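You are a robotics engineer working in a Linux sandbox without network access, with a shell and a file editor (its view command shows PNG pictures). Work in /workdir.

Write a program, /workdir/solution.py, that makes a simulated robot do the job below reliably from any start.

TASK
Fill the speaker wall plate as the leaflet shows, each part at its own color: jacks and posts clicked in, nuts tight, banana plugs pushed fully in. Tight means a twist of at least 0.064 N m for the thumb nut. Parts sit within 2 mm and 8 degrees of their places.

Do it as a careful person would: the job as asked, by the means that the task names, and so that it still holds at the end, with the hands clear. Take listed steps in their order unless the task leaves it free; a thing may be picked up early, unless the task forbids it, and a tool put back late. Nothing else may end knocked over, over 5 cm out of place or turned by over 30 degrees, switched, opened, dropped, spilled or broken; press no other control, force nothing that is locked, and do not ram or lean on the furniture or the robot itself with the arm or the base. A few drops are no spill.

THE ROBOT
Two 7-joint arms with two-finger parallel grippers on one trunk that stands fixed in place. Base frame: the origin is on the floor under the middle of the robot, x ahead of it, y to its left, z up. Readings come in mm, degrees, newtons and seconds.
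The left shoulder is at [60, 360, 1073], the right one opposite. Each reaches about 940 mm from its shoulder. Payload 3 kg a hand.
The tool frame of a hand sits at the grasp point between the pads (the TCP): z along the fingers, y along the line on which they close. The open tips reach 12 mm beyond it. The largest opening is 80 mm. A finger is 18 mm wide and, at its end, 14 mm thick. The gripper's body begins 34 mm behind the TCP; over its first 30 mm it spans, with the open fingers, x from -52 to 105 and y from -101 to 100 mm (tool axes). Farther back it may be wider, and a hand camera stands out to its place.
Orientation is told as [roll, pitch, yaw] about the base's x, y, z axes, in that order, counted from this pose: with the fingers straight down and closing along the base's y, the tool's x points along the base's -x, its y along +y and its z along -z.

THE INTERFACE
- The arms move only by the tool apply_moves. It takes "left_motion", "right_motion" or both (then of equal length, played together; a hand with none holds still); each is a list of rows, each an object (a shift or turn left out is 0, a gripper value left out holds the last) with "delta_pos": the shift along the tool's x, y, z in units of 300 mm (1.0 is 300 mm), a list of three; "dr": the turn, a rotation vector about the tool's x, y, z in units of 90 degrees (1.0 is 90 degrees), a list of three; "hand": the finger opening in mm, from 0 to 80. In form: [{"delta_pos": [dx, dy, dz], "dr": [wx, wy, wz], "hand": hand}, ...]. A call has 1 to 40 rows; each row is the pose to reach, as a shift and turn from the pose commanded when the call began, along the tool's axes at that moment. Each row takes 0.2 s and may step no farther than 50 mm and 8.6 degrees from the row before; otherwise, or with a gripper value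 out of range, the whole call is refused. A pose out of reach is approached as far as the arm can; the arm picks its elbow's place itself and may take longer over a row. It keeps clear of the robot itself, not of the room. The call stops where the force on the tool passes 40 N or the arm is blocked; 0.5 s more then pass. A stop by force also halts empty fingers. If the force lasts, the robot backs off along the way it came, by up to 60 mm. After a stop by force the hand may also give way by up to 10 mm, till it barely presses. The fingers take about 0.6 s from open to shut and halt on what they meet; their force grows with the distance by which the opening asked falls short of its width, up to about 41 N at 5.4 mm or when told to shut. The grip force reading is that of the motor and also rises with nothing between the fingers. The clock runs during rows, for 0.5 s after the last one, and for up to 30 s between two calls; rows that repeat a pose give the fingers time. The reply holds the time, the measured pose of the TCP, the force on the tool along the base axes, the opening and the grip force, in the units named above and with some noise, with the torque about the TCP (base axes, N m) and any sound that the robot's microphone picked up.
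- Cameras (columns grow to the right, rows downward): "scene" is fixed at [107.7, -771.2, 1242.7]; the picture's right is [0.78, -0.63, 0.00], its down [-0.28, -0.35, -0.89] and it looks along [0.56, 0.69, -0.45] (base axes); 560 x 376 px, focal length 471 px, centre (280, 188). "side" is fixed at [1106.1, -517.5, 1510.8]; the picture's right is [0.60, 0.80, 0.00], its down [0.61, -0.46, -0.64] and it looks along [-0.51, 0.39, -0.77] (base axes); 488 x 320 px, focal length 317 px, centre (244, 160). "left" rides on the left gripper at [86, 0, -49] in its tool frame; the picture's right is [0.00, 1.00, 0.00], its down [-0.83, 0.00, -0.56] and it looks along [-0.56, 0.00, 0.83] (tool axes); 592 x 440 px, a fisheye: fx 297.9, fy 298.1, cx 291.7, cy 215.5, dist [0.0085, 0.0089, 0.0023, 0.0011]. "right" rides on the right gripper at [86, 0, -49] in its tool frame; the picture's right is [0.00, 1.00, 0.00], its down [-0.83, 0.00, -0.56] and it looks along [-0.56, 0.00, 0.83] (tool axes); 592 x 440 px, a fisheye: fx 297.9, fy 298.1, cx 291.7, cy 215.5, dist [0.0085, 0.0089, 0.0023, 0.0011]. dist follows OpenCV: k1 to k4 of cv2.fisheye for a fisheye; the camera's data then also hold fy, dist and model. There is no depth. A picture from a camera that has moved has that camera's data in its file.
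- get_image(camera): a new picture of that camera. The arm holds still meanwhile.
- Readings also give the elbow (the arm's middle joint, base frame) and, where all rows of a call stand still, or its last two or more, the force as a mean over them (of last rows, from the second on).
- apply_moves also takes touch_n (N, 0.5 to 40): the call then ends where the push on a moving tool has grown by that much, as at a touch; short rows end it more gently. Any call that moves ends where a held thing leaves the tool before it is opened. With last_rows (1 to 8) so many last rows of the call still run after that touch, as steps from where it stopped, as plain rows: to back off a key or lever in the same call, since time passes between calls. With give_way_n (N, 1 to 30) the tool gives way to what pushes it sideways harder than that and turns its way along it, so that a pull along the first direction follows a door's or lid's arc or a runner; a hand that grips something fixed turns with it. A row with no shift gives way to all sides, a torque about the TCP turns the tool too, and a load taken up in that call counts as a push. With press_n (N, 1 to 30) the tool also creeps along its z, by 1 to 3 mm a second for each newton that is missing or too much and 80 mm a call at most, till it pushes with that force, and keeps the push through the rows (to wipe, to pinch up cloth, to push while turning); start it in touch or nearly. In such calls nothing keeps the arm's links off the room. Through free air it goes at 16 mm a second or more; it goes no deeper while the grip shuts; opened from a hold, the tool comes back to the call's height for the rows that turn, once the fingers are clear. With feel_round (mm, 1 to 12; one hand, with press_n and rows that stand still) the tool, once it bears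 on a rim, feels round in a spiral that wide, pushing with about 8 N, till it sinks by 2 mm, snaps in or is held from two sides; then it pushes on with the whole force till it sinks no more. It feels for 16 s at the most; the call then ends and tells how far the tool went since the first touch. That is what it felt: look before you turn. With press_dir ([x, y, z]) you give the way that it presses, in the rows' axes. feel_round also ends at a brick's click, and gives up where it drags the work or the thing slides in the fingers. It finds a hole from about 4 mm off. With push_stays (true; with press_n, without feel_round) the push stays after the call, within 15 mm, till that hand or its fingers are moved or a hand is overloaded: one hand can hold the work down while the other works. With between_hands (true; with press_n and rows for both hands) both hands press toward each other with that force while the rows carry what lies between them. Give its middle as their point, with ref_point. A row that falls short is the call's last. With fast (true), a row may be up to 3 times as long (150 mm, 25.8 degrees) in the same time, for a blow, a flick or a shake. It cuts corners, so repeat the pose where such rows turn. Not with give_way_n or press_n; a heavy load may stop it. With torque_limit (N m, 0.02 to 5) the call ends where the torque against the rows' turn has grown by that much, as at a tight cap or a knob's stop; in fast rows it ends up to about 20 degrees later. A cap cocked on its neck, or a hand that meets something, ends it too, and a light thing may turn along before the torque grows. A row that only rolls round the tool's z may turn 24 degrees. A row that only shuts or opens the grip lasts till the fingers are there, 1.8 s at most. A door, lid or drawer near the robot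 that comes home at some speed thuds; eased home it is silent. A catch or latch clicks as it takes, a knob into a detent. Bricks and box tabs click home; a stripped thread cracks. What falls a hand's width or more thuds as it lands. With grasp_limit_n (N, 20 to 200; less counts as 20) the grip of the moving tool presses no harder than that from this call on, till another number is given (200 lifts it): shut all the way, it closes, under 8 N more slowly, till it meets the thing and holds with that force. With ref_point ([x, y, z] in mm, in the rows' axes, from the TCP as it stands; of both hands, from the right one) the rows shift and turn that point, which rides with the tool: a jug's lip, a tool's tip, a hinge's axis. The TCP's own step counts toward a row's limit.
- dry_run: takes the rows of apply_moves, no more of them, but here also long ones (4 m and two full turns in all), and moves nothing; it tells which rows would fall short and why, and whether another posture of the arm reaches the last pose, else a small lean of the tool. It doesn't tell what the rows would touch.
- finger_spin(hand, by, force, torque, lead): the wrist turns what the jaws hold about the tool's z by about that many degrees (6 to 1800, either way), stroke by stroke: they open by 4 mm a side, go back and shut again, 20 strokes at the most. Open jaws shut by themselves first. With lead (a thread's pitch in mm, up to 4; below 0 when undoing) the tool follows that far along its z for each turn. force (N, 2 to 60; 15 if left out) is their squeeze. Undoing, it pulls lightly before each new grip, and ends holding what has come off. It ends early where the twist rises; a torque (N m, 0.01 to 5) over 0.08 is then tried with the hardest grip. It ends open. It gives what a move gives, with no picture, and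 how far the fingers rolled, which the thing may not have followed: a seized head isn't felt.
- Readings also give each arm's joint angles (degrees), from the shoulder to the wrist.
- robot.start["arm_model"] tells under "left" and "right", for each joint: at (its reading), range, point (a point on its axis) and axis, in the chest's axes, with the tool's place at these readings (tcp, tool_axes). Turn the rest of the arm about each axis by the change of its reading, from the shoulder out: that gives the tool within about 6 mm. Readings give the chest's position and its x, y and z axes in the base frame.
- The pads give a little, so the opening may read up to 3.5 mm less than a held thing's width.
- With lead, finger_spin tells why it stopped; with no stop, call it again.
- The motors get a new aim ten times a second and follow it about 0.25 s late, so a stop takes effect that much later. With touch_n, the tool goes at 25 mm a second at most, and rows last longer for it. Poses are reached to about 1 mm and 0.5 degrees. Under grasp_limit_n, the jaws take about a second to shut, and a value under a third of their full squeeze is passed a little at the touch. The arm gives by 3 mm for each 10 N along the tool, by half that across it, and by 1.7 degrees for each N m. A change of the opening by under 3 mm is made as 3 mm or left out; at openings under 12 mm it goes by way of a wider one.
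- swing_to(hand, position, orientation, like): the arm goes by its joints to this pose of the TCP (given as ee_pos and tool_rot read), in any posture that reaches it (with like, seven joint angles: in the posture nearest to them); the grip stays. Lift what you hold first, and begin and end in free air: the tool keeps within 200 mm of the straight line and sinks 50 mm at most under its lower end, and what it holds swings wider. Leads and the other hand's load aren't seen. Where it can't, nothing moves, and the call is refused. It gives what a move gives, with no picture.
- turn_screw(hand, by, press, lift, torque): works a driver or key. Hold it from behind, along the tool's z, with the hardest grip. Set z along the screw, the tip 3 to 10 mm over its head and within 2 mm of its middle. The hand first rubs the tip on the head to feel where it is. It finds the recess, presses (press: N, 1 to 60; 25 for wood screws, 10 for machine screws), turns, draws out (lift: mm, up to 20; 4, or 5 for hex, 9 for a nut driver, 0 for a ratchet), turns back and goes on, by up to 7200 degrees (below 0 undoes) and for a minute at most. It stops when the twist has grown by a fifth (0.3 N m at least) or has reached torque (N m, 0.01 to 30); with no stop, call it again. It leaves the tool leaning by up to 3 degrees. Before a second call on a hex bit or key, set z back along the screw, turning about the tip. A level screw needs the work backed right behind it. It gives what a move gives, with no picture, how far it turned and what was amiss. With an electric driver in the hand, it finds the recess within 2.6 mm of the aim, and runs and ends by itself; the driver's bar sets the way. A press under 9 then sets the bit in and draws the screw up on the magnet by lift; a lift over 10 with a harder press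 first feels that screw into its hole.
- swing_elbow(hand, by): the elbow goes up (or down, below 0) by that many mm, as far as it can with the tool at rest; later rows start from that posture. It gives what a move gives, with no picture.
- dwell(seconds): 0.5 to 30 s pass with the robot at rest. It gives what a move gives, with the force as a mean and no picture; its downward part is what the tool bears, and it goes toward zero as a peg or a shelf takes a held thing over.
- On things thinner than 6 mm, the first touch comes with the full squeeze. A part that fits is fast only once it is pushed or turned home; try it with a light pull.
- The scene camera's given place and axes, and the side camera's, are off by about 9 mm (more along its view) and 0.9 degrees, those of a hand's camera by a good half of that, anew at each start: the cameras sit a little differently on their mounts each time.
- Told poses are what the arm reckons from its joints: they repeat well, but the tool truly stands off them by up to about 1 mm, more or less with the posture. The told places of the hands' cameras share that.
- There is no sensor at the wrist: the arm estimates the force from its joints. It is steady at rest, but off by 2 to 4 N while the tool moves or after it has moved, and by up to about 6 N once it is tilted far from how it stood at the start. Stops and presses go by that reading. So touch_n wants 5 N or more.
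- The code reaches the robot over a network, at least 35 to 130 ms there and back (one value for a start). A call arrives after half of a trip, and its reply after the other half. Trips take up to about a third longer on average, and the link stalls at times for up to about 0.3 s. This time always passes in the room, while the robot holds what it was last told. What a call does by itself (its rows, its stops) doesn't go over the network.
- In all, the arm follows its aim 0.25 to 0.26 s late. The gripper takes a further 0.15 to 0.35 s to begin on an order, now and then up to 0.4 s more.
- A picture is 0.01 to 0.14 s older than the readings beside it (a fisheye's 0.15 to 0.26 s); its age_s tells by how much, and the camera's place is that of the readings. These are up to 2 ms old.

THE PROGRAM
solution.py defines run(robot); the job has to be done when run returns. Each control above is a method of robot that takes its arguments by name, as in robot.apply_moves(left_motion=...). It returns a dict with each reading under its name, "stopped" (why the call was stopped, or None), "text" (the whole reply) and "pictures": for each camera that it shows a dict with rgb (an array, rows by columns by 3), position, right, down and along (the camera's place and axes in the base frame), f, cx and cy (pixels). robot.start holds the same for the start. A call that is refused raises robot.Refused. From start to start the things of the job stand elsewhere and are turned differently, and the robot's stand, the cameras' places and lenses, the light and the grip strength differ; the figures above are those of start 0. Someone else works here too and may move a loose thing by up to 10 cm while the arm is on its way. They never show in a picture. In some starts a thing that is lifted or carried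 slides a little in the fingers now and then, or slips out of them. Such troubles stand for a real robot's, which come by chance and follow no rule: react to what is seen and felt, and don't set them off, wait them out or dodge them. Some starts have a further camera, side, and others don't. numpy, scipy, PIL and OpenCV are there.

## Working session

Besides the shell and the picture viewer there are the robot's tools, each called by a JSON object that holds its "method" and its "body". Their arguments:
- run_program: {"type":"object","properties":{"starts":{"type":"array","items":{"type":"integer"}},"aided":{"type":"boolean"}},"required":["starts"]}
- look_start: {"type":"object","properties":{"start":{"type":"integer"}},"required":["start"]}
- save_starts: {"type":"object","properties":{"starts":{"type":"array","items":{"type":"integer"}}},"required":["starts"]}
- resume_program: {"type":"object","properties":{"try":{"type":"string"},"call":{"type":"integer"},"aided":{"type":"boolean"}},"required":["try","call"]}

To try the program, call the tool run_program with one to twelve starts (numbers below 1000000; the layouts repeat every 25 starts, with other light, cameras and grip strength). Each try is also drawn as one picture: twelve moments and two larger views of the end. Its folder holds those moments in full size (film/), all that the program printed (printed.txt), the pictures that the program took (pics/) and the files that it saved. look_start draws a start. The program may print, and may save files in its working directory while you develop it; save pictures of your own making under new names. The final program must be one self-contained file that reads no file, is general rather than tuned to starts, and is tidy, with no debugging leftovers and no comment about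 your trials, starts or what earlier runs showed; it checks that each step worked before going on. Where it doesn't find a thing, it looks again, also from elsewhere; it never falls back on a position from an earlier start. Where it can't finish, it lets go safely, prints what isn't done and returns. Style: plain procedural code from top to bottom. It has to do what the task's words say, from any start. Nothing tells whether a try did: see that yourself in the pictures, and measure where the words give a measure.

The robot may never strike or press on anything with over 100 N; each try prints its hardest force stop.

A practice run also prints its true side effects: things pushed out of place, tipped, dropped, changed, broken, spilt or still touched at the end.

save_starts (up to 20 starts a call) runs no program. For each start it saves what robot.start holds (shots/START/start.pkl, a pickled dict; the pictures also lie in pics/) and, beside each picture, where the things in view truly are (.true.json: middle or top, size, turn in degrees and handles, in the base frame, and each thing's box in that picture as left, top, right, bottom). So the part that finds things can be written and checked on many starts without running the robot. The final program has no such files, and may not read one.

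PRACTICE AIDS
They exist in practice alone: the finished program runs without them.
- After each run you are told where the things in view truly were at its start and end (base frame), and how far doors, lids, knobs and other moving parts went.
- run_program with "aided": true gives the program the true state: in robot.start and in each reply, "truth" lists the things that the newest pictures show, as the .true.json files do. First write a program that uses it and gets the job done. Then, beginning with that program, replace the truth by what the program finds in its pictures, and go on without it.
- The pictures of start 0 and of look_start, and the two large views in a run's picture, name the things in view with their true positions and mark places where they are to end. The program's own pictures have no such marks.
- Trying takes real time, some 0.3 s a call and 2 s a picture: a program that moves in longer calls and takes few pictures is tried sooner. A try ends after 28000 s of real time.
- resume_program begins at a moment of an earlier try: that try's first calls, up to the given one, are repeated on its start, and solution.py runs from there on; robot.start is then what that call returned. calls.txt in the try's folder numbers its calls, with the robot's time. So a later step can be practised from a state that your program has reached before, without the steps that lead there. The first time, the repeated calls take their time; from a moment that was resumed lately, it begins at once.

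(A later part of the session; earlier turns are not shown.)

```bash
cd /workdir; for s in 101 102 107 110 112 114 116 123 124; do echo "== $s"; grep -E "pop|SETBACK" runs/039_start$s/log.txt | sed -e "s/the force on the tool changed[^']*//; s/the commanded pose[^']*//; s/'grasp_limit_n': /G/; s/'touch_n': /T/; s/  */ /g; s/stopped in row \([0-9]*\) ([a-z]* hand): /stop\1 /" | cut -c1-170 | head -14; done
```

```text
== 101
87 t165/313 SETBACK the right hand met something 3 mm before its aim
211 t396/637 SETBACK the right hand met something 3 mm before its aim
510 t867/1300 mv r 15 [ 712.5 -138.5 826.6] e [-0. 0.3 10.5] 0.2 F [1.5, -0.7, 2.0] o 17.1 {T6} ['heard: pop', "stop10 's line, as far along as the tool got"]
533 t901/1343 SETBACK the top of the nut is 10 mm from where it belongs
585 t989/1473 mv r 16 [ 761.2 -243.1 825.2] e [0.7 0. 9.2] 0.2 F [2.1, -0.3, -0.7] o 17.1 {T6} ['heard: pop', "stop14 's line, as far along as the tool got"]
652 t1104/1649 mv r 15 [ 761.1 -138.8 824.6] e [-0.3 -0.2 9.3] 0.2 F [1.4, -1.0, -0.3] o 17.1 {T6} ['heard: pop', "stop10 's line, as far along as the tool got"]
721 t1228/1834 mv r 2 [ 711.8 -138.9 841.7] e [-0.6 0. 2.2] 0.6 F [0.2, -1.1, 6.7] o 17.1 ['heard: pop']
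725 t1235/1853 SETBACK the nut stays 20 mm above its place
768 t1317/1960 mv r 1 [ 711.7 -242.5 827.9] e [-0.5 -0.2 -0.1] 0.2 F [2.6, 0.8, -1.8] o 17.4 {G20} ['heard: pop']
780 t1337/1985 mv r 1 [ 712.3 -242.8 829. ] e [ 0.1 -0.2 0.1] 0.2 F [0.2, -0.2, -1.1] o 16.8 {G20} ['heard: pop']
808 t1386/2046 mv r 1 [ 711.7 -242.6 827.6] e [-0.6 -0.3 0.1] 0.4 F [0.6, 0.9, -0.5] o 17.1 {G26} ['heard: pop']
868 t1476/2175 SETBACK no black nut is to be seen
904 t1534/2369 SETBACK there is no way to take hold of the nut
940 t1613/2498 SETBACK no black nut is to be seen
== 102
94 t162/316 SETBACK the fingers closed to 0 mm on a jack of 34 mm
99 t166/327 SETBACK the jack is not where it was
369 t601/955 SETBACK the right arm did not get to [ 380. -490. 1000.]
569 t952/1482 mv r 3 [ 613.7 -137.7 825.4] e [ 0.4 0.4 -9.9] 0.2 F [1.9, 0.5, 1.7] o 17.1 {'press_n': 6, 'feel_round': 3} ['the right tool went since the first touch: [0.
595 t994/1543 mv r 1 [ 612. -138.4 831. ] e [-0.1 -0.3 0.3] 0.1 F [1.3, 0.8, 2.6] o 17.1 {G20} ['heard: pop']
602 t1005/1566 mv r 7 [ 613. -138. 830.8] e [ 0.9 0.3 -0.1] 0.3 F [0.7, -0.5, 0.6] o 17.4 ['heard: pop']
610 t1016/1579 mv r 1 [ 612.3 -137.7 829.6] e [ 0.3 0.1 -0. ] 0.5 F [1.0, -0.7, 1.7] o 17.4 {G20} ['heard: pop']
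614 t1023/1588 SETBACK a post was heard to come loose
617 t1032/1595 SETBACK the left arm did not get to [ 612. -138. 834.]
805 t1352/2019 mv r 1 [ 612.4 -242.9 828.4] e [ 0.2 -0.5 0.2] 0.5 F [1.0, 1.4, 3.9] o 17.1 {G26} ['heard: pop']
809 t1359/2027 SETBACK a post was heard to come loose
== 107
370 t557/887 SETBACK the post is no longer between the fingers
517 t802/1244 mv r 1 [ 559.9 -192.2 829.2] e [-0.2 0.1 0.4] 0.5 F [-0.5, -1.6, -0.1] o 16.8 {G20} ['heard: pop', 'stops so far: 1, the hardest at 40 N']
== 110
106 t191/362 SETBACK the top of the jack is 12 mm from where it belongs
183 t317/562 SETBACK the jack is no longer between the fingers
276 t478/801 SETBACK the fingers closed to 0 mm on a jack of 25 mm
281 t483/811 SETBACK the jack is not where it was
295 t505/836 SETBACK the jack is no longer between the fingers
744 t1227/1900 mv r 3 [ 712.2 -136.8 825.7] e [ 0. 0.2 -10.3] 0.3 F [-0.6, -1.8, 2.2] o 16.9 {'press_n': 6, 'feel_round': 3} ['the right tool went since the first touch: 
801 t1325/2046 mv r 16 [ 759.2 -241. 826.5] e [0.1 0.3 9.1] 0.1 F [-0.6, -1.7, 1.6] o 16.9 {T6} ['heard: pop', "stop13 's line, as far along as the tool got"]
== 112
362 t596/931 SETBACK the left arm did not get to [ 380. 490. 1001.]
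731 t1263/1948 SETBACK the fingers closed to 0 mm on a plug of 12 mm
741 t1281/1971 SETBACK the fingers closed to 0 mm on a plug of 12 mm
751 t1299/1997 SETBACK the fingers closed to 0 mm on a plug of 12 mm
763 t1322/2029 SETBACK the plug is not where it was
795 t1364/2086 SETBACK the plug is not where it was
800 t1370/2094 SETBACK the plug is not where it was
814 t1394/2120 SETBACK the plug is no longer between the fingers
912 t1541/2411 SETBACK the plug cannot be put in as it is held
915 t1541/2417 SETBACK there is no room to set the plug down
918 t1541/2424 SETBACK there is no room to set the plug down
921 t1541/2431 SETBACK there is no room to set the plug down
== 114
519 t876/1413 mv r 16 [ 710.8 -140.9 824.2] e [0.5 0.6 8.8] 0.2 F [0.7, -1.0, -0.9] o 17.0 {T6} ['heard: pop', "stop14 's line, as far along as the tool got"]
603 t1021/1640 mv r 16 [ 662.7 -140.7 826.3] e [ 0.4 0.6 10.4] 0.1 F [1.2, 0.6, 1.3] o 17.0 {T6} ['heard: pop', "stop12 's line, as far along as the tool got"]
635 t1077/1720 mv r 1 [ 661.8 -141.9 830.8] e [-0. 0.1 0. ] 0.1 F [0.7, 1.6, -0.9] o 17.0 {G20} ['heard: pop']
735 t1245/1977 mv r 16 [709.4 -37.2 824.5] e [-0.3 0.3 8.8] 0.2 F [1.7, 2.3, 0.5] o 17.2 {T6} ['heard: pop', "stop13 's line, as far along as the tool got"]
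810 t1376/2179 mv r 1 [709.4 -36.9 828.3] e [-0. 0.4 0.2] 0.3 F [-1.1, 2.4, -1.0] o 17.0 {G26} ['heard: pop']
814 t1382/2189 SETBACK a post was heard to come loose
825 t1403/2218 mv l 3 [709.5 -37.6 805.5] e [-0.4 0.5 0.2] 0.1 F [-2.3, 0.7, 2.8] o 17.5 ['heard: pop']
828 t1408/2230 SETBACK the post did not click
838 t1422/2245 mv l 1 [709.9 -38.6 830.1] e [-0.2 -0. 0.3] 0.1 F [-1.8, 2.5, 1.1] o 16.8 {G20} ['heard: pop']
857 t1452/2286 mv l 1 [710.2 -38.6 829.3] e [-0. 0.1 -0.1] 0.2 F [-0.4, 2.5, -0.2] o 17.0 {G20} ['heard: pop']
861 t1458/2297 SETBACK a post was heard to come loose
912 t1538/2436 mv l 19 [710.2 -38.2 831.6] e [-0.1 -0.1 1. ] 0.3 F [0.1, 1.3, 2.5] o 0.0 ['heard: pop']
912 t1538/2436 SETBACK a post was heard to come loose
== 116
57 t107/239 SETBACK the jack is not where it was
79 t142/305 SETBACK the jack stays 18 mm above its place
87 t159/336 SETBACK the jack stays 18 mm above its place
452 t736/1235 SETBACK the post is no longer between the fingers
547 t930/1555 SETBACK the post is no longer between the fingers
648 t1100/1839 mv r 16 [ 710.5 -137.6 824.4] e [-0.2 -0.1 9.2] 0.1 F [0.1, -0.5, -0.2] o 17.1 {T6} ['heard: pop', "stop12 's line, as far along as the tool got"]
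724 t1229/2046 SETBACK the fingers closed to 0 mm on a nut of 18 mm
729 t1232/2053 SETBACK the nut is not where it was
848 t1446/2377 mv r 1 [ 661.3 -241.8 829.5] e [-0.7 -0.1 0.5] 0.5 F [0.2, 0.0, 0.0] o 16.8 {G20} ['heard: pop']
== 123
388 t660/1089 SETBACK the post is no longer between the fingers
483 t849/1375 SETBACK the right hand met something 15 mm before its aim
547 t982/1597 mv r 16 [ 662.9 -137.8 825.6] e [0.3 0.6 9. ] 0.2 F [0.8, -0.9, 0.8] o 17.0 {T6} ['heard: pop', "stop11 's line, as far along as the tool got"]
672 t1194/1898 mv r 16 [ 710.1 -138.3 824.8] e [ 0.3 -0.2 8.8] 0.1 F [-0.7, -0.3, 0.1] o 17.0 {T6} ['heard: pop', "stop11 's line, as far along as the tool got"]
== 124
178 t374/664 SETBACK the jack is no longer between the fingers
543 t946/1502 mv r 16 [ 660.6 -137.9 825.1] e [-0. 0.3 9.4] 0.1 F [-0.2, 0.5, -0.5] o 16.8 {T6} ['heard: pop', "stop13 's line, as far along as the tool got"]
570 t1002/1592 mv r 1 [ 660. -136.7 828.4] e [-0.5 0.4 -0.1] 0.1 F [0.4, 0.0, -0.9] o 17.2 {G20} ['heard: pop']
605 t1055/1683 mv r 3 [ 613. -138.3 826. ] e [ -0.2 -0.5 -10.2] 0.3 F [-0.1, 0.4, 1.6] o 16.8 {'press_n': 6, 'feel_round': 3} ['the right tool went since the first touch:
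633 t1105/1754 mv r 1 [ 611.8 -137.3 828.5] e [-0.3 0.1 0.2] 0.3 F [0.8, 1.3, -0.9] o 17.2 {G20} ['heard: pop']
698 t1205/1894 mv r 15 [ 660.1 -242.4 825.2] e [-0.1 0. 8.9] 0.1 F [0.2, 2.5, -0.7] o 17.2 {T6} ['heard: pop', "stop10 's line, as far along as the tool got"]
906 t1548/2388 mv r 5 [ 615.3 -134.7 849.2] e [0.3 0.3 5.9] 0.1 F [1.9, 0.8, -1.0] o 11.7 {T6} ['heard: pop', "stop4 's line, as far along as the tool got"]
906 t1548/2388 SETBACK a post was heard to come loose
```

```bash
cd /workdir; for s in 101 102 107 110 112 114 116 123 124; do echo "== $s"; grep -E "top of nut|rubbed|twist [-0-9]" runs/039_start$s/log.txt | grep -v option | awk '{if($3=="top") printf "\nT%s ", $6; else if($3=="rubbed") printf "%s ", $4; else printf "[%s@%s/%s] ", $4,$5,$6}'; echo; done
```

```text
== 101

T10.1 
T2.8 2.5 2.2 1.4 1.0 0.4 -0.1 -0.4 [0.07@0/20] [0.07@8/20] [0.16@16/20] 
T2.8 2.4 2.1 1.6 1.1 0.7 0.2 0.0 [0.03@0/20] [0.09@8/20] [0.00@16/20] [0.10@24/20] 
T3.2 2.7 2.3 1.9 1.5 1.0 0.5 0.2 [0.09@0/20] [-0.02@8/20] [0.08@16/20] [-0.01@24/20] 0.2 0.2 [0.08@4/26] [0.09@12/26] [-0.01@20/26] [0.07@28/26] -0.0 -0.1 [0.20@2/32] 
== 102

T2.6 2.3 1.8 1.5 1.3 [-0.01@0/20] [0.00@8/20] [0.00@16/20] [0.00@24/20] 0.9 0.5 0.2 -0.3 -0.6 [0.01@4/26] [0.08@12/26] [0.11@20/26] 
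T2.5 2.2 1.9 [0.01@0/20] [0.06@8/20] [-0.14@16/20] [0.01@24/20] 
T2.2 [0.00@0/20] [0.03@8/20] [0.00@16/20] [-0.01@24/20] 1.9 1.5 1.4 [0.00@4/26] [-0.02@12/26] [0.00@20/26] [0.00@28/26] 0.8 0.3 -0.0 -0.1 [0.21@2/32] 
T2.5 2.3 2.0 [0.08@0/20] [0.01@8/20] [0.00@16/20] [-0.02@24/20] 1.5 1.2 0.7 0.4 0.2 [0.00@4/26] [-0.07@12/26] 
T0.1 [0.01@0/20] [-0.03@8/20] [-0.10@16/20] [0.00@24/20] -0.4 -0.4 [0.32@4/26] 
T2.8 2.1 1.7 1.2 0.7 0.2 -0.3 -0.3 [0.07@0/20] [0.01@8/20] [0.07@16/20] [0.07@24/20] -0.3 -0.3 [0.09@4/26] [0.11@12/26] 
== 107

T2.6 2.0 1.3 0.8 0.2 -0.1 [0.01@0/20] [-0.04@8/20] [0.00@16/20] [0.00@24/20] -0.5 -0.6 [0.08@4/26] [0.04@12/26] [0.02@20/26] [0.11@28/26] 
T2.7 2.5 1.8 1.3 1.2 0.4 -0.1 -0.3 [0.18@0/20] 
T2.8 2.3 1.4 0.6 0.3 -0.2 -0.4 [0.06@0/20] [0.07@8/20] [0.08@16/20] [-0.01@24/20] -0.3 -0.3 [0.02@4/26] [0.26@12/26] 
T2.8 2.2 1.7 1.1 0.6 0.0 -0.2 [0.19@0/20] 
== 110

T3.2 2.5 2.0 1.5 1.0 0.3 0.1 [0.07@0/20] [0.05@8/20] [0.02@16/20] [0.09@24/20] 0.2 0.2 [0.16@4/26] 
T2.9 2.3 1.8 1.3 0.9 0.3 -0.2 -0.1 [0.01@0/20] [0.13@8/20] 
T2.7 1.8 1.3 1.1 0.6 0.0 -0.4 -0.5 [0.00@0/20] [0.14@8/20] 
T2.9 2.3 1.9 1.2 0.7 0.2 -0.3 -0.2 [0.11@0/20] 
== 112

T3.1 2.3 1.8 1.1 0.6 0.0 -0.3 [0.10@0/20] 
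T3.2 2.6 2.2 1.6 0.8 0.3 -0.3 -0.2 [0.12@0/20] 
T2.7 2.0 1.5 0.8 0.1 -0.3 -0.3 [0.03@0/20] [0.17@8/20] 
T2.7 2.0 1.3 0.7 0.4 -0.2 -0.3 [0.09@0/20] 
== 114

T2.4 1.9 1.5 1.1 0.7 0.3 -0.3 -0.6 [0.00@0/20] [-0.02@8/20] [0.07@16/20] [0.08@24/20] -0.6 -0.6 [0.17@4/26] 
T2.5 2.1 1.9 1.7 [-0.02@0/20] [0.03@8/20] [0.01@16/20] [-0.02@24/20] 0.9 0.7 0.3 0.0 -0.3 [0.04@4/26] [0.01@12/26] [0.00@20/26] [0.01@28/26] -0.6 -0.6 [0.09@2/32] [0.24@10/32] 
T2.2 2.1 1.8 [0.01@0/20] [0.00@8/20] [-0.03@16/20] [-0.01@24/20] 1.1 0.8 0.4 0.1 -0.2 [-0.04@4/26] [-0.03@12/26] [-0.02@20/26] [-0.03@28/26] 
T0.8 [0.00@0/20] [0.01@8/20] [0.01@16/20] [-0.03@24/20] 
T0.9 [0.00@0/20] [0.00@8/20] [0.00@16/20] [0.00@24/20] 0.5 
T0.8 0.8 0.8 [-0.03@0/20] [0.28@8/20] 
T3.1 2.4 1.9 1.5 1.0 0.4 -0.1 0.1 [0.11@0/20] 
== 116

T2.5 2.1 1.5 0.8 0.3 0.1 [0.03@0/20] [0.03@8/20] [0.01@16/20] [0.00@24/20] -0.3 -0.3 [0.03@4/26] [0.16@12/26] 
T2.9 2.4 1.6 1.0 0.5 0.1 -0.4 -0.4 [0.05@0/20] [0.02@8/20] [-0.03@16/20] [0.07@24/20] -0.5 -0.4 [0.14@4/26] 
T2.3 1.6 1.1 0.6 -0.1 -0.6 -0.8 [0.02@0/20] [0.08@8/20] [0.02@16/20] [0.10@24/20] 
T2.4 2.1 1.8 1.4 1.0 0.7 [0.00@0/20] [-0.01@8/20] [-0.01@16/20] [0.01@24/20] 0.1 -0.3 -0.3 [0.06@4/26] [0.16@12/26] 
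== 123

T2.8 2.4 2.3 [-0.01@0/20] [-0.02@8/20] [0.00@16/20] [0.00@24/20] 1.4 0.9 0.8 0.5 [0.02@4/26] [0.02@12/26] [0.01@20/26] [0.06@28/26] -0.1 0.1 [0.15@2/32] 
T3.0 2.6 2.2 1.8 1.4 1.0 0.5 0.1 0.1 [0.04@0/20] [0.06@8/20] [0.05@16/20] [0.01@24/20] 0.1 0.2 [0.14@4/26] 
T2.9 2.3 1.8 1.5 1.1 0.7 0.2 -0.3 -0.3 [0.02@0/20] [0.10@8/20] 
T3.1 2.8 2.5 2.0 1.6 1.2 0.9 [-0.03@0/20] [0.03@8/20] [-0.03@16/20] [-0.02@24/20] 0.3 -0.1 -0.2 [0.08@4/26] [0.04@12/26] [0.06@20/26] [0.12@28/26] 
== 124

T1.8 1.6 1.2 0.5 0.0 -0.4 -0.9 -1.2 [-0.02@0/20] [0.09@8/20] [0.10@16/20] 
T2.8 2.2 1.7 1.3 0.9 0.6 [0.01@0/20] [0.00@8/20] [0.00@16/20] [0.01@24/20] -0.2 -0.4 -0.5 [0.09@4/26] [0.17@12/26] 
T2.7 2.2 1.8 1.4 1.0 0.5 0.0 -0.4 -0.3 [0.02@0/20] [0.16@8/20] 
T2.8 2.4 2.1 1.7 1.3 0.9 0.5 0.2 [0.00@0/20] [0.02@8/20] [-0.08@16/20] [-0.02@24/20] -0.2 -0.1 [0.08@4/26] [0.00@12/26] [0.11@20/26] 
```

```bash
cd /workdir; grep -n -E "twist [-0-9.]+ [0-9]+ [0-9]+ " runs/039_start102/log.txt | grep -v option | sed -n 12,30p | cut -c1-100; dev/lg 039_start102 590 640 150 | grep -v marks
```

```text
726:645 t1076/1652 twist 0.00 0 20 [ 0.25 -0.17  0.  ] [0.03 0.03 0.  ]
731:651 t1086/1665 twist 0.03 8 20 [-0.18  0.3   0.  ] [0.02 0.03 0.  ]
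739:660 t1098/1680 twist 0.00 16 20 [-0.1  -0.03  0.  ] [-0. -0. -0.]
744:666 t1108/1693 twist -0.01 24 20 [ 0.2  -0.23  0.  ] [0.01 0.03 0.  ]
758:681 t1139/1738 twist 0.00 4 26 [-0.25 -0.27  0.  ] [-0.01 -0.02 -0.  ]
763:687 t1148/1750 twist -0.02 12 26 [ 0.06 -0.15  0.  ] [-0.02 -0.03 -0.  ]
769:694 t1159/1763 twist 0.00 20 26 [-0.22  0.08  0.  ] [0.02 0.05 0.  ]
774:700 t1168/1776 twist 0.00 28 26 [ 0.16 -0.08  0.  ] [-0.01 -0.03 -0.  ]
791:718 t1205/1834 twist 0.21 2 32 [0.05 0.03 0.  ] [0.02 0.03 0.  ]
834:758 t1269/1917 twist 0.08 0 20 [ 0.22 -0.14  0.  ] [-0.  0.  0.]
842:767 t1282/1930 twist 0.01 8 20 [-0.18 -0.25  0.  ] [ 0.02 -0.05 -0.  ]
847:773 t1292/1941 twist 0.00 16 20 [-0.   -0.09  0.  ] [ 0.02 -0.04 -0.  ]
852:779 t1302/1954 twist -0.02 24 20 [-0.12 -0.05  0.  ] [-0.02  0.02  0.  ]
872:800 t1347/2013 twist 0.00 4 26 [ 0.32 -0.14  0.  ] [-0.01  0.04  0.  ]
880:809 t1359/2027 twist -0.07 12 26 [ 0.33 -0.38 -0.  ] [-0.07  0.15  0.  ]
914:842 t1415/2093 twist 0.01 0 20 [-0.46  0.03 -0.  ] [-0.01  0.03  0.  ]
920:849 t1425/2106 twist -0.03 8 20 [-0.35  0.2   0.  ] [-0.01  0.01  0.  ]
925:855 t1436/2119 twist -0.10 16 20 [0.26 0.08 0.  ] [-0.03  0.06  0.  ]
933:864 t1448/2134 twist 0.00 24 20 [0.09 0.22 0.  ] [-0.03  0.03  0.  ]
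591 t988/1538 mv r 1 [ 612. -138. 831.6] e [-0.2 0.1 0.4] 0.5 F [2.6, 2.1, 0.1] o 24.8 {G200} 
592 t990/1539 twist 0.01 0 20 [-0.12 0.01 0. ] [ 0.09 -0.24 -0. ]
593 t991/1541 mv r 5 [ 611.8 -137.9 830.8] e [-0.4 0.3 -0.2] 0.4 F [1.3, 0.0, 1.8] o 24.8 
594 t992/1541 mv r 2 [ 611.9 -138. 830.9] e [-0.3 0.2 0.4] 0.3 F [1.4, 0.0, 1.7] o 24.8 
595 t994/1543 mv r 1 [ 612. -138.4 831. ] e [-0.1 -0.3 0.3] 0.1 F [1.3, 0.8, 2.6] o 17.1 {G20} ['heard: pop']
596 t996/1550 mv r 7 [ 612.1 -137.9 831. ] e [0.1 0.1 0.3] 0.3 F [-1.8, 0.6, 4.0] o 17.1 
598 t999/1555 mv r 1 [ 612. -137.9 830. ] e [ 0. 0.1 -0.7] 0.3 F [-0.3, 0.8, 0.8] o 25.1 {G200} ['heard: snap']
599 t1000/1557 twist 0.06 8 20 [-0.21 0.35 0. ] [-0.06 0.11 0. ]
600 t1002/1558 mv r 5 [ 612.1 -138.5 830.7] e [-0.1 -0.4 -0.3] 0.1 F [1.7, 1.2, 0.2] o 25.1 
601 t1003/1561 mv r 1 [ 611.9 -138.3 830.7] e [-0.2 0. -0.1] 0.1 F [1.2, 1.2, 0.2] o 17.4 {G20} 
602 t1005/1566 mv r 7 [ 613. -138. 830.8] e [ 0.9 0.3 -0.1] 0.3 F [0.7, -0.5, 0.6] o 17.4 ['heard: pop']
604 t1008/1571 mv r 1 [ 612.4 -138.2 831.2] e [0.3 0.1 0.4] 0.3 F [1.6, -0.4, 0.4] o 25.4 {G200} ['heard: snap']
605 t1010/1573 twist -0.14 16 20 [ 0.25 -0.06 0. ] [-0.03 0.04 0. ]
606 t1011/1574 mv r 5 [ 612.2 -138.7 830.9] e [ 0.1 -0.6 -0.1] 0.2 F [1.1, -1.7, 2.0] o 25.4 
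607 t1012/1575 mv r 2 [ 612.2 -138.5 831. ] e [ 0.1 -0.4 0.5] 0.2 F [1.0, -1.6, 1.9] o 25.4 
608 t1013/1576 mv r 2 [ 612. -137.5 829.8] e [-0.1 0.6 -0.2] 0.4 F [1.9, -1.2, 2.0] o 25.4 
609 t1014/1577 mv r 2 [ 611.9 -137.5 829.8] e [-0.2 0.6 0.3] 0.3 F [1.7, -1.3, 1.9] o 25.4 
610 t1016/1579 mv r 1 [ 612.3 -137.7 829.6] e [ 0.3 0.1 -0. ] 0.5 F [1.0, -0.7, 1.7] o 17.4 {G20} ['heard: pop']
611 t1018/1583 mv r 7 [ 612.4 -138.3 829.5] e [ 0.5 -0.6 -0.1] 0.4 F [1.6, -0.1, 0.6] o 17.4 
613 t1022/1587 mv r 1 [ 612.4 -138.3 829.5] e [ 0.5 -0.6 -0.1] 0.4 F [1.7, 0.0, 0.5] o 25.4 {G200} 
614 t1023/1588 twist 0.01 24 20 [ 0.28 -0.3 0. ] [-0.11 0.11 0. ]
614 t1023/1588 SETBACK a post was heard to come loose
614 t1023/1588 STEP goals 7 held [None, None]
615 t1027/1591 mv r 17 [ 380. -490. 1000.] e [ 0. 0. -0.5] 0.5 F [-0.6, -0.2, -0.4] o 25.4 
617 t1032/1595 mv l 19 [ 617.3 -136.6 833.8] e [5.6 1.4 0.3] 0.6 F [-1.1, -0.2, 0.0] o 24.8 
617 t1032/1595 SETBACK the left arm did not get to [ 612. -138. 834.]
617 t1032/1595 STEP goals 7 held [None, None]
618 t1036/1598 mv l 21 [380.4 491.9 998.2] e [ 0.4 1.9 -2.3] 0.3 F [0.4, -1.2, -0.4] o 24.8 
620 t1041/1601 mv l 19 [ 610.8 -138.3 832.9] e [-0.9 -0.3 -0.6] 0.2 F [-0.8, -0.7, -0.5] o 24.8 
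622 t1043/1605 mv l 7 [ 611.6 -137.8 808.1] e [ 0.1 0. -0. ] 0.1 F [-1.5, 0.6, -0.2] o 24.8 {T8} 
623 t1045/1608 mv l 1 [ 611.6 -137.9 808.2] e [ 0.1 -0.1 0.1] 0.2 F [-1.6, 0.7, -0.2] o 17.7 {G20} 
624 t1046/1611 mv l 1 [ 611.6 -137.9 808.2] e [ 0.1 -0.1 0.1] 0.2 F [-1.5, 0.6, -0.2] o 17.4 {G200} 
625 t1047/1613 mv l 2 [ 611.5 -137.8 813.6] e [ 0. 0. -0.5] 0.2 F [0.2, -0.3, -1.5] o 17.4 
626 t1049/1616 mv l 7 [ 611.2 -138.2 809.4] e [-0.3 -0.4 5.5] 0.1 F [-0.6, -1.0, -0.1] o 17.4 {T6} ["stop5 's line, as far along as the tool got"]
627 t1051/1621 mv l 11 [ 611. -138.1 807.9] e [ 2.2 -2.1 13.5] 0.9 F [-2.6, 1.9, 21.1] o 17.4 {T26} ['heard: snap']
628 t1053/1624 mv l 3 [ 611. -138.1 807.9] e [0. 0. 0.] 0.1 F [-0.2, 0.0, -1.1] o 17.4 
629 t1054/1625 mv l 1 [ 611. -138.1 807.9] e [0. 0. 0.] 0.1 F [0.1, 0.1, -1.4] o 25.4 {G200} 
630 t1055/1627 mv l 5 [ 611.4 -137.6 868.2] e [0.4 0.5 0.3] 0.1 F [-0.1, 0.1, -0.6] o 25.4 
630 t1055/1627 STEP goals 7 held [None, None]
632 t1057/1628 mv l 2 [ 611.5 -137.9 861. ] e [-0.2 0.1 -0.2] 0.3 F [-0.5, -0.5, -0.5] o 0.0 
634 t1058/1631 mv l 2 [ 612. -138. 851.3] e [ 0. -0.1 -0.3] 0.2 F [-0.6, -0.1, -1.5] o 0.0 
635 t1062/1635 mv l 16 [ 612.6 -137.8 833.8] e [0.6 0.2 5.8] 0.1 F [-1.1, -1.3, 0.2] o 0.0 {T5} ["stop14 's line, as far along as the tool got"]
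635 t1062/1635 top of nut 2.2
636 t1062/1636 mv l 2 [ 612.7 -137.9 839.8] e [ 0.1 -0.1 0. ] 0.2 F [-0.7, -1.0, -1.5] o 0.0 
637 t1064/1638 mv l 3 [ 612.7 -137.2 840.4] e [0. 0.7 0.6] 0.7 F [0.0, 0.1, -0.8] o 25.1 
638 t1065/1639 mv l 2 [ 611.4 -137.5 831. ] e [-0.6 0.4 -0.1] 0.3 F [-0.9, -1.6, -0.9] o 25.1 
639 t1066/1640 mv l 2 [ 611.4 -137.6 831. ] e [-0.6 0.3 0.4] 0.3 F [-0.9, -1.6, -0.9] o 25.1 
640 t1067/1641 mv l 2 [ 612.3 -137.9 829.7] e [ 0.3 0. -0.4] 0.3 F [-0.6, -0.4, -0.8] o 25.1 
```

```bash
cd /workdir; dev/lg 039_start114 806 836 170 | grep -v marks; echo; dev/lg 039_start124 898 925 190
```

```text
806 t1370/2172 mv r 1 [709.5 -37.4 827.7] e [ 0.1 -0.2 -0.3] 0.2 F [-1.8, 0.2, -1.1] o 24.8 {G200} 
807 t1372/2174 twist -0.02 20 26 [-0.28 0.13 0. ] [-0.29 0.28 0. ]
808 t1373/2175 mv r 4 [709.5 -38.1 828.1] e [ 0. -0.9 -0.3] 0.4 F [-1.2, 1.1, -0.5] o 24.8 
809 t1374/2176 mv r 2 [709.4 -37.3 828.2] e [-0.1 -0.1 0.3] 0.4 F [-0.9, 2.4, -1.1] o 24.8 
810 t1376/2179 mv r 1 [709.4 -36.9 828.3] e [-0. 0.4 0.2] 0.3 F [-1.1, 2.4, -1.0] o 17.0 {G26} ['heard: pop']
811 t1378/2183 mv r 7 [709.4 -37. 828.3] e [-0. 0.3 0.2] 0.1 F [-0.5, 2.2, -0.9] o 17.0 
813 t1380/2187 mv r 1 [709.5 -37.2 828. ] e [ 0.1 0.1 -0. ] 0.1 F [-0.7, 1.9, -1.6] o 25.0 {G200} 
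814 t1382/2189 twist -0.03 28 26 [-0.08 0.05 0. ] [-0.02 0.02 0. ]
814 t1382/2189 SETBACK a post was heard to come loose
814 t1382/2189 STEP goals 6 held [None, None]
815 t1386/2193 mv r 20 [ 379.3 -488.9 1000.4] e [-0.7 1.1 0.4] 0.2 F [0.0, 0.8, -1.2] o 25.0 
817 t1391/2197 mv l 18 [709.6 -38.3 833.2] e [-0.4 -0.5 0.2] 0.1 F [-1.7, 1.8, 0.4] o 24.5 
819 t1393/2201 mv l 7 [709.9 -38. 806.2] e [-0.3 -0.4 -0.8] 0.1 F [-1.2, 1.4, 1.3] o 24.5 {T8} 
820 t1394/2203 mv l 1 [710. -38. 806.2] e [-0.2 -0.4 -0.8] 0.1 F [-1.1, 1.3, 1.3] o 17.5 {G20} 
821 t1396/2205 mv l 1 [710. -38. 806.2] e [-0.2 -0.4 -0.8] 0.1 F [-1.2, 1.4, 1.3] o 17.5 {G200} 
822 t1397/2207 mv l 2 [709.8 -38. 812.5] e [-0.4 -0.4 -0.5] 0.1 F [-1.5, 1.8, 0.6] o 17.5 
823 t1399/2210 mv l 7 [710.5 -38.5 806.4] e [ 0.5 -0.7 3.6] 0.1 F [-1.5, 2.2, 1.6] o 17.5 {T6} ["stop7 's line, as far along as the tool got"]
824 t1402/2216 mv l 11 [709.9 -38.1 805.3] e [ 2.2 -1.3 13.9] 0.7 F [-0.4, 0.6, 23.0] o 17.5 {T26} ['heard: snap']
825 t1403/2218 mv l 3 [709.5 -37.6 805.5] e [-0.4 0.5 0.2] 0.1 F [-2.3, 0.7, 2.8] o 17.5 ['heard: pop']
826 t1406/2225 mv l 12 [709.5 -37.5 805.3] e [ 3.1 -1.5 16.5] 1.0 F [-4.7, 3.3, 27.5] o 17.5 {T31} 
827 t1407/2229 mv l 4 [709.2 -37.4 805.6] e [-0.3 0.1 0.3] 0.3 F [2.0, -1.0, 1.0] o 17.5 
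828 t1408/2230 mv l 1 [708.8 -36.5 804.7] e [-0.7 1. -0.6] 0.3 F [-0.4, 2.9, 1.2] o 26.5 {G200} ['heard: snap']
828 t1408/2230 SETBACK the post did not click
828 t1408/2230 STEP goals 6 held [None, None]
829 t1411/2232 swung right [-29. -32. 7. 160. 5. 51. -26.] [ 379. -489. 1001.]
831 t1412/2234 mv l 3 [709.8 -37. 860.5] e [-0.2 0.8 -0.2] 0.3 F [-1.0, 1.2, -0.5] o 0.0 
833 t1414/2236 mv l 2 [710.2 -38.5 851.5] e [-0. 0.2 0.1] 0.1 F [-0.2, 2.4, 1.5] o 0.0 
834 t1417/2240 mv l 16 [710.3 -38.5 832.2] e [0.1 0.1 4.2] 0.1 F [-1.6, 1.1, 1.6] o 0.0 {T5} ["stop16 's line, as far along as the tool got"]
834 t1417/2240 top of nut 0.8
835 t1418/2241 mv l 2 [710.2 -38.6 837.2] e [-0.1 -0.1 -1. ] 0.1 F [-0.3, 1.6, -0.5] o 0.0 
836 t1420/2242 mv l 3 [709.9 -38.3 838.4] e [-0.4 0.2 0.7] 0.2 F [-1.1, 1.7, 1.5] o 25.0 

898 t1529/2333 mv r 4 [ 659.8 -462.5 834.9] e [-0.3 -0.1 0.2] 0.2 F [1.3, 2.0, -2.4] o 11.7 
898 t1529/2333 STEP goals 2 held [None, ('plug', 'fit')]
900 t1535/2347 mv r 20 [ 613.7 -137. 886.9] e [ 0.9 -0.1 0. ] 0.2 F [0.9, 1.6, -2.0] o 11.7 
901 t1535/2350 fits [(np.float64(0.4), array([-0.3, 0.5, -0.6])), (np.float64(0.32), array([-0.1, 0.5, 2.4])), (np.float64(0.23), array([-0.2, 0.4, 4.6]))]
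901 t1535/2350 held plug match 0.40 shift [-0.34 0.52 -0.63] turn [-0.05 -0.77 -0. ] tilt 1 | true off [-0.2 -0.4 -1.1] tilt 0 yaw 110.0
901 t1535/2350 marks 0.94 [-0. -0.53 0.01] [-0. -0. -0.]
902 t1537/2353 mv r 2 [ 614.1 -138.6 873.1] e [ 1.1 -0.7 0.8] 0.2 F [1.1, 1.3, -1.7] o 11.7 
903 t1538/2355 mv r 2 [ 613. -137.6 871.8] e [0. 0.3 0. ] 0.2 F [1.1, 1.4, -1.6] o 11.7 
904 t1540/2361 mv r 20 [ 613.4 -137.6 863.5] e [ 0.4 0.2 20.3] 0.1 F [2.0, 1.3, -1.3] o 11.7 {T6} ["stop9 's line, as far along as the tool got"]
904 t1540/2361 lowered 14.2 [0.53 0.33 0. ]
905 t1547/2383 mv r 3 [ 615. -135. 849.7] e [ 1.6 2.6 -13.8] 0.1 F [1.5, 0.0, -0.5] o 11.7 {'press_n': 6, 'feel_round': 3} ['the right tool went since the first touch: [1.7, 2.3, 0.5]', 'sto
906 t1548/2388 mv r 5 [ 615.3 -134.7 849.2] e [0.3 0.3 5.9] 0.1 F [1.9, 0.8, -1.0] o 11.7 {T6} ['heard: pop', "stop4 's line, as far along as the tool got"]
906 t1548/2388 felt -0.1 [ 2.43 3.23 -0. ]
906 t1548/2388 SETBACK a post was heard to come loose
906 t1548/2388 STEP goals 2 held [None, ('plug', 'fit')]
908 t1553/2401 mv r 21 [ 659.6 -416.6 814.7] e [-0.6 0.2 -0.1] 0.2 F [1.6, 2.6, -0.9] o 11.7 
909 t1554/2403 mv r 2 [ 659.7 -416.4 812.6] e [-0.5 0.4 -0.2] 0.2 F [1.5, 2.0, -0.5] o 11.7 
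910 t1555/2405 mv r 2 [ 660.4 -417. 812.7] e [ 0.2 -0.2 0.4] 0.2 F [1.4, 2.2, -0.3] o 11.7 
911 t1557/2409 mv r 20 [ 660.9 -416.8 808.9] e [ 0.6 0.1 25.4] 0.1 F [1.0, 2.1, -1.3] o 11.7 {T6} ["stop7 's line, as far along as the tool got"]
911 t1557/2409 lowered 19.1 [ 0.73 -0.04 0. ]
912 t1565/2427 mv r 3 [ 663.6 -418.3 790. ] e [ 2.7 -1.5 -18.9] 0.4 F [-0.5, 1.0, -0.2] o 11.7 {'press_n': 6, 'feel_round': 3} ['the right tool went since the first touch: [2.8, -1.5, -18.7]
913 t1566/2429 mv r 5 [ 663.6 -418.4 790. ] e [ 0. -0.1 6.2] 0.4 F [-0.6, 0.5, -1.0] o 11.7 {T6} ["stop4 's line, as far along as the tool got"]
913 t1566/2429 felt 0.2 [ 3.48 -1.64 0. ]
914 t1568/2431 mv r 1 [ 663.6 -418.4 790. ] e [0. 0. 0.] 0.4 F [-0.6, 0.6, -1.2] o 19.5 {G200} 
915 t1569/2433 mv r 4 [ 663.8 -418. 835.2] e [0.2 0.4 0.2] 0.4 F [1.4, 1.4, -1.1] o 19.5 
915 t1569/2433 STEP goals 2 held [None, None]
916 t1572/2437 mv r 13 [ 379.1 -488.6 998.9] e [-0.9 1.4 -1.6] 0.4 F [1.1, 1.1, -1.3] o 19.5 
918 t1577/2443 mv l 23 [ 612.4 -136.7 833.1] e [ 0.2 0.5 -0.4] 0.1 F [0.1, 0.9, -1.2] o 24.6 
919 t1577/2446 marks 0.76 [-0.66 0.16 -0.08] [0.01 0.01 0.06]
920 t1580/2448 mv l 7 [ 611.2 -137.5 808.5] e [-0.3 -0.5 0.1] 0.1 F [0.7, 0.0, -2.0] o 24.6 {T8} 
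921 t1581/2451 mv l 1 [ 611.2 -137.5 808.5] e [-0.3 -0.5 0.1] 0.1 F [0.6, 0.1, -2.0] o 17.6 {G20} 
922 t1582/2455 mv l 1 [ 611.2 -137.5 808.5] e [-0.3 -0.5 0.1] 0.1 F [0.7, 0.0, -2.1] o 17.2 {G200} 
923 t1583/2457 mv l 2 [ 611.2 -137.3 814.4] e [-0.3 -0.3 -0. ] 0.1 F [0.4, 0.0, -2.5] o 17.2 
924 t1585/2461 mv l 7 [ 611.4 -137.8 810. ] e [ 0.1 -0.6 5.6] 0.0 F [0.6, -0.6, -0.5] o 17.2 {T6} ["stop7 's line, as far along as the tool got"]
925 t1588/2468 mv l 11 [ 611.3 -138. 808.5] e [ 2.3 -2.4 13.5] 0.8 F [-1.5, -0.8, 21.8] o 17.2 {T26} ['heard: snap']
```

```bash
cd /workdir; dev/lg 039_start102 742 768 150 | grep -v marks; cat dev/x_nut.py | head -80
```

```text
743 t1240/1882 mv r 2 [ 611.9 -242.2 852.2] e [-0.4 -0.1 0.2] 0.2 F [-0.5, -0.8, 0.9] o 0.0 
744 t1241/1883 mv r 2 [ 612.7 -242. 851.2] e [ 0.4 0.1 -0.3] 0.2 F [-0.5, -0.2, 0.8] o 0.0 
745 t1242/1884 mv r 2 [ 612.2 -242.2 851.4] e [-0.1 -0.1 0.4] 0.4 F [-0.1, -0.3, 1.2] o 0.0 
746 t1245/1887 mv r 16 [ 612.7 -242.3 834.5] e [ 0.5 -0.2 6.8] 0.1 F [0.9, -0.4, 0.6] o 0.0 {T5} ["stop14 's line, as far along as the tool got"]
746 t1245/1887 top of nut 2.5
748 t1250/1893 mv r 24 [ 612. -242.2 834.3] e [-0.3 -0.1 1.2] 0.7 F [-1.1, -1.2, 2.1] o 0.0 
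748 t1250/1893 rubbed 2.3 [-0.28 -0.14 0. ]
750 t1257/1901 mv r 27 [ 612.4 -242. 834. ] e [0.1 0.1 1.1] 0.7 F [1.7, -0.1, 4.1] o 0.0 
750 t1257/1901 rubbed 2.0 [0.12 0.06 0. ]
751 t1258/1902 mv r 2 [ 612.1 -242. 839.1] e [-0.2 0.1 0.2] 0.3 F [0.7, -0.7, -1.6] o 0.0 
752 t1260/1904 mv r 5 [ 612.1 -240.8 838.4] e [-0.1 1.2 -0.6] 0.4 F [-0.6, -1.1, 1.8] o 25.1 
753 t1261/1906 mv r 2 [ 612.5 -242.1 831.1] e [ 0.2 -0. -0.2] 0.3 F [0.7, -0.2, 3.5] o 25.1 
754 t1262/1908 mv r 1 [ 612.5 -242.2 831.2] e [ 0.1 -0.1 0. ] 0.1 F [0.6, -0.2, 3.7] o 17.1 {G20} 
755 t1264/1912 mv r 7 [ 612.5 -242.3 831.2] e [ 0.1 -0.2 0. ] 0.3 F [0.0, -1.8, 1.9] o 17.1 
757 t1267/1916 mv r 1 [ 612.5 -242.2 831.2] e [ 0.1 -0.1 0. ] 0.3 F [0.2, -1.3, 1.8] o 25.1 {G200} 
758 t1269/1917 twist 0.08 0 20 [ 0.22 -0.14 0. ] [-0. 0. 0.]
759 t1271/1918 mv r 5 [ 612.1 -241.6 831. ] e [-0.2 0.5 -0.3] 0.3 F [0.5, 0.4, 0.3] o 25.1 
760 t1272/1919 mv r 2 [ 612.2 -241.3 831.1] e [-0.1 0.8 0.3] 0.2 F [0.3, 0.4, 0.3] o 25.1 
761 t1273/1919 mv r 2 [ 612.1 -242.5 830.1] e [-0.2 -0.4 -0.2] 0.3 F [0.5, 1.3, 0.8] o 25.1 
762 t1274/1920 mv r 2 [ 612.3 -242.6 830.2] e [ 0. -0.5 0.4] 0.2 F [0.6, 0.8, 0.5] o 25.1 
763 t1275/1922 mv r 1 [ 612.1 -242.2 830.2] e [-0.2 0.1 0.2] 0.1 F [0.8, 0.5, 0.3] o 17.4 {G20} 
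764 t1277/1925 mv r 7 [ 612.1 -242.3 830.2] e [-0.2 0.1 0.2] 0.2 F [0.0, 0.4, 1.8] o 17.4 
766 t1280/1929 mv r 1 [ 612.1 -242.3 830.2] e [-0.2 0.1 0.2] 0.2 F [0.5, 0.4, 1.8] o 25.4 {G200} 
767 t1282/1930 twist 0.01 8 20 [-0.18 -0.25 0. ] [ 0.02 -0.05 -0. ]
768 t1283/1931 mv r 5 [ 612.2 -242. 830.9] e [-0.1 0.1 -0.4] 0.2 F [0.5, -0.3, 1.1] o 25.4 
def _truth(job, arm, p, tag):
    look(job, arm)
    note(job, "   T", tag, [(t["name"][:5], t["centre"][2], t["yaw"], t["tilt"]) for t in job.truth if np.hypot(*(np.array(t["centre"]) - p)[:2]) < 6])
def _tz(job, arm, tag, n=2):
    v = []
    for _ in range(n):
        r = call(job, "dwell", seconds=0.5); v.append(float(arm.torque[2]))
    note(job, "   Tz", tag, v, "F", r[arm.name + "_contact_force"], "rot", r[arm.name + "_tool_rot"], "grip", r[arm.name + "_grasp_force"], "o", arm.opening, "z", arm.p[2])
    return np.mean(v)
def tighten(job, goal):
    arm, p, excess = feel_top(job, goal)
    heights = [excess]
    while len(heights) < 10 and (len(heights) < 3 or heights[-3] - heights[-1] > 0.6):
        heights.append(rub_down(job, arm, p, heights[-1])); _truth(job, arm, p, "rub")
    lift(job, arm, 6)
    play(job, arm, rolling(*arm.aim, twist_of(arm, *arm.aim) - 8, 23), 25)
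    for depth, force, angle in ((4.8, 20, 16), (4.8, 20, 16), (7, 20, 16), (7, 20, 16), (10, 20, 16), (10, 20, 8), (4.8, 20, 30)):
        q = p + (heights[-1] - depth) * Z
        home_in(job, arm, q, oriented(heading(p - arm.shoulder) + 8))
        _tz(job, arm, "before", 1)
        grip(job, arm, 0, force); a = _tz(job, arm, "shut")
        play(job, arm, rolling(*arm.aim, angle, 3)); b = _tz(job, arm, "turned")
        grip(job, arm, 25); c = _tz(job, arm, "open")
        _truth(job, arm, p, "depth %s force %s angle %s: %.2f %.2f" % (depth, force, angle, b - a, b - c))
        if job.sounds[-1:] == ["pop"]: break
    lift(job, arm, 35)
```

```bash
cd /workdir; dev/lg 039_start110 76 108 200; grep -E "survey (green|blue|purple)|again (green|blue|purple)" runs/039_start110/log.txt | cut -c1-140
```

```text
76 t142/289 mv l 2 [556. 36.8 785.6] e [-0.2 -0.3 0. ] 0.1 F [0.1, -0.2, 1.3] o 31.4 
77 t145/291 mv l 8 [556.5 37.4 755.5] e [ 0.3 0.3 -0.1] 0.1 F [-0.4, -0.6, 1.4] o 31.4 {T8} 
78 t146/292 mv l 1 [556.5 37.3 755.5] e [ 0.3 0.2 -0.1] 0.1 F [-0.5, -0.7, 1.2] o 16.0 {G20} 
79 t147/294 mv l 1 [556.5 37.3 755.5] e [ 0.3 0.2 -0.1] 0.1 F [-0.4, -0.6, 1.1] o 16.0 {G200} 
80 t148/296 mv l 4 [556.4 37.2 800. ] e [ 0.2 0.1 -0.6] 0.1 F [-0.8, -0.9, 0.0] o 16.0 
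80 t148/296 STEP goals 19 held [('jack', 'hand over'), None]
81 t154/305 mv l 26 [605.7 0.3 836.1] e [-0.2 0.3 0. ] 0.4 F [-0.2, -0.7, 1.0] o 16.0 
82 t158/310 mv r 13 [ 606.7 -130.1 940.4] e [ 0.8 -0.1 -0.7] 0.2 F [-2.1, -1.4, -0.8] o 32.1 
83 t160/314 mv r 10 [605.9 -56.2 892.9] e [ 0.1 -0.1 0. ] 0.1 F [-0.1, -0.5, -0.3] o 32.1 
84 t160/316 fits [(np.float64(0.47), array([-0.6, 1.5, 2. ])), (np.float64(0.44), array([-0.5, 1.6, 2.3])), (np.float64(0.41), array([-0.4, 1.7, 2.7]))]
84 t160/316 held jack match 0.47 shift [-0.59 1.52 1.96] turn [ 0. 1.03 -0.02] tilt 42 
85 t161/318 mv r 2 [607.6 -36. 864.7] e [ 0.3 -0.5 -0.4] 0.0 F [-1.2, -0.5, 0.1] o 32.1 
86 t163/320 mv r 7 [607.7 -22.8 851.2] e [ 0.3 -0.6 1. ] 0.3 F [-0.7, -2.1, 3.3] o 32.1 {T8} 
87 t165/323 mv r 1 [607.8 -22.8 851.6] e [ 0.4 -0.6 1.4] 0.3 F [-1.3, -2.2, 3.2] o 18.3 {G20} 
88 t166/325 mv r 1 [607.7 -22.8 851.6] e [ 0.3 -0.6 1.4] 0.3 F [-1.4, -2.0, 2.8] o 17.9 {G200} 
89 t167/327 mv l 1 [606.1 0. 835.3] e [ 0.3 -0.2 -0.8] 0.3 F [2.2, 0.5, -0.5] o 23.9 {G200} 
90 t168/329 mv l 4 [605.7 35.3 877.9] e [ 0.1 -0.7 0.1] 0.2 F [1.5, -0.9, 1.7] o 23.9 
91 t173/336 mv l 22 [ 380.4 490.1 1002.4] e [0.4 0.1 1.3] 0.3 F [-0.1, -1.2, 0.3] o 23.9 
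91 t173/336 handed [ 1. 35. 28. 114. 55. 27. -26.]
91 t173/336 STEP goals 19 held [None, ('jack', 'fit')]
93 t176/341 mv r 11 [ 703.3 -190.8 844.6] e [ 0.1 -0.8 0.7] 0.3 F [-2.0, -2.3, 0.9] o 17.8 
94 t176/343 fits [(np.float64(0.57), array([ 0.4, -0.1, -0.6])), (np.float64(0.53), array([-0.2, -0.2, -0. ])), (np.float64(0.16), array([ 0.3, -0.1, 4.7]))]
94 t176/343 held jack match 0.57 shift [ 0.4 -0.1 -0.56] turn [ 0.05 0.66 -0.03] tilt 1 
94 t176/343 marks 0.99 [ 0.02 0.75 -0. ] [0.01 0.01 0.06]
95 t178/345 mv r 3 [ 702.8 -189.2 822.6] e [-0.7 -0. -0.5] 0.4 F [-1.0, -0.9, 0.5] o 17.8 
96 t179/346 mv r 2 [ 702.9 -189.3 822.6] e [-0.6 -0.1 0. ] 0.4 F [-0.7, -0.8, 1.0] o 17.8 
97 t180/348 mv r 2 [ 703.9 -188.7 821.8] e [ 0.4 0.5 -0.3] 0.1 F [-0.2, -1.3, 0.7] o 17.8 
98 t181/349 mv r 2 [ 703.9 -188.7 821.7] e [0.4 0.5 0.1] 0.1 F [-0.1, -1.2, 0.7] o 17.8 
99 t183/352 mv r 18 [ 704.6 -189.1 812.2] e [ 0.9 -0.2 16.7] 0.2 F [0.7, -1.4, 1.8] o 17.8 {T6} ["stop10 's line, as far along as the tool got"]
99 t183/352 lowered 10.6 [1.16 0.08 0. ]
100 t184/353 mv r 1 [ 703.6 -188.6 812.3] e [-1. 0.5 0.1] 0.2 F [0.6, -1.7, 0.8] o 25.8 {G200} 
101 t185/354 mv r 3 [ 703.6 -188.8 840.5] e [-1. 0.3 0.3] 0.3 F [-1.2, -0.7, -1.3] o 25.8 
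101 t185/354 STEP goals 19 held [None, None]
103 t187/356 mv r 2 [ 702.4 -190. 846.9] e [-0.5 -0. 0. ] 0.1 F [-0.1, -1.5, 1.0] o 0.0 
104 t187/358 marks 0.99 [-0.21 0.75 -0. ] [ 0.02 -0. 0.09]
105 t188/359 mv r 2 [ 702.5 -189.4 838.3] e [-0.2 -0.1 0.2] 0.1 F [-2.0, -2.3, 0.5] o 0.0 
106 t191/362 mv r 19 [ 703.5 -189.5 826.4] e [ 0.9 -0.2 15.7] 0.0 F [-0.8, -3.1, 2.4] o 0.0 {T5} ["stop11 's line, as far along as the tool got"]
106 t191/362 top of jack 12.3
106 t191/362 SETBACK the top of the jack is 12 mm from where it belongs
106 t191/362 STEP goals 19 held [None, None]
107 t195/366 mv r 17 [ 378.8 -490.1 1000.9] e [-1.2 -0.1 -0.2] 0.2 F [-0.6, -0.9, 0.0] o 0.0 
108 t199/371 mv l 15 [582.6 -56.9 889.3] e [ 0.5 0.2 -0.5] 0.2 F [-0.3, 0.2, 1.0] o 0.0 
52 t81/209 survey purple jack [134.7 140.    9.9] tilt 84 head 111 share 0.82 match 0.41 
52 t81/209 survey blue jack [126.5  62.2  10.1] tilt 79 head -53 share 0.82 match 0.46 
52 t81/209 survey green jack [102.4 243.8  10.2] tilt 83 head -9 share 0.80 match 0.46 
58 t114/250 again green jack [103.6 240.5  10.5] tilt 90 head -5 share 0.77 match 0.40 
74 t141/287 again green jack [-168.2  233.6   10.3] tilt 82 head 29 share 0.84 match 0.65 
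142 t235/455 survey purple jack [135.2 139.7  10. ] tilt 84 head 112 share 0.80 match 0.44 
142 t235/455 survey blue jack [126.1  60.9  10.3] tilt 85 head -55 share 0.60 match 0.52 
142 t235/455 survey green jack [-34.5  -1.   61.5] tilt 1 head 1 share 0.59 match 0.36 
147 t256/476 again green jack [-34.4   0.5  61.4] tilt 1 head 2 share 0.71 match 0.49 
175 t302/546 again purple jack [137.8 141.2  10.4] tilt 85 head 116 share 0.83 match 0.51 
219 t362/645 survey purple jack [-185.2  203.4   10.2] tilt 86 head 113 share 0.81 match 0.39 
219 t362/645 survey blue jack [126.   61.1  10.6] tilt 85 head -53 share 0.61 match 0.51 
226 t390/672 again purple jack [-184.4  202.2   10.5] tilt 83 head 114 share 0.91 match 0.51 
271 t469/791 again blue jack [128.9  63.   10.5] tilt 84 head -54 share 0.85 match 0.54 
281 t483/811 again blue jack [117.6  -1.6  10.4] tilt 86 head -67 share 0.90 match 0.53 
287 t494/824 again blue jack [114.4  -4.7  10.5] tilt 84 head -65 share 0.90 match 0.67 
331 t553/919 survey blue jack [102.8 -57.5  10.1] tilt 86 head -164 share 0.64 match 0.32 
336 t575/939 again blue jack [101.3 -59.7  10.2] tilt 85 head -164 share 0.79 match 0.41 
352 t605/969 again blue jack [-167.5  236.6   10.2] tilt 82 head -29 share 0.73 match 0.53 
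```

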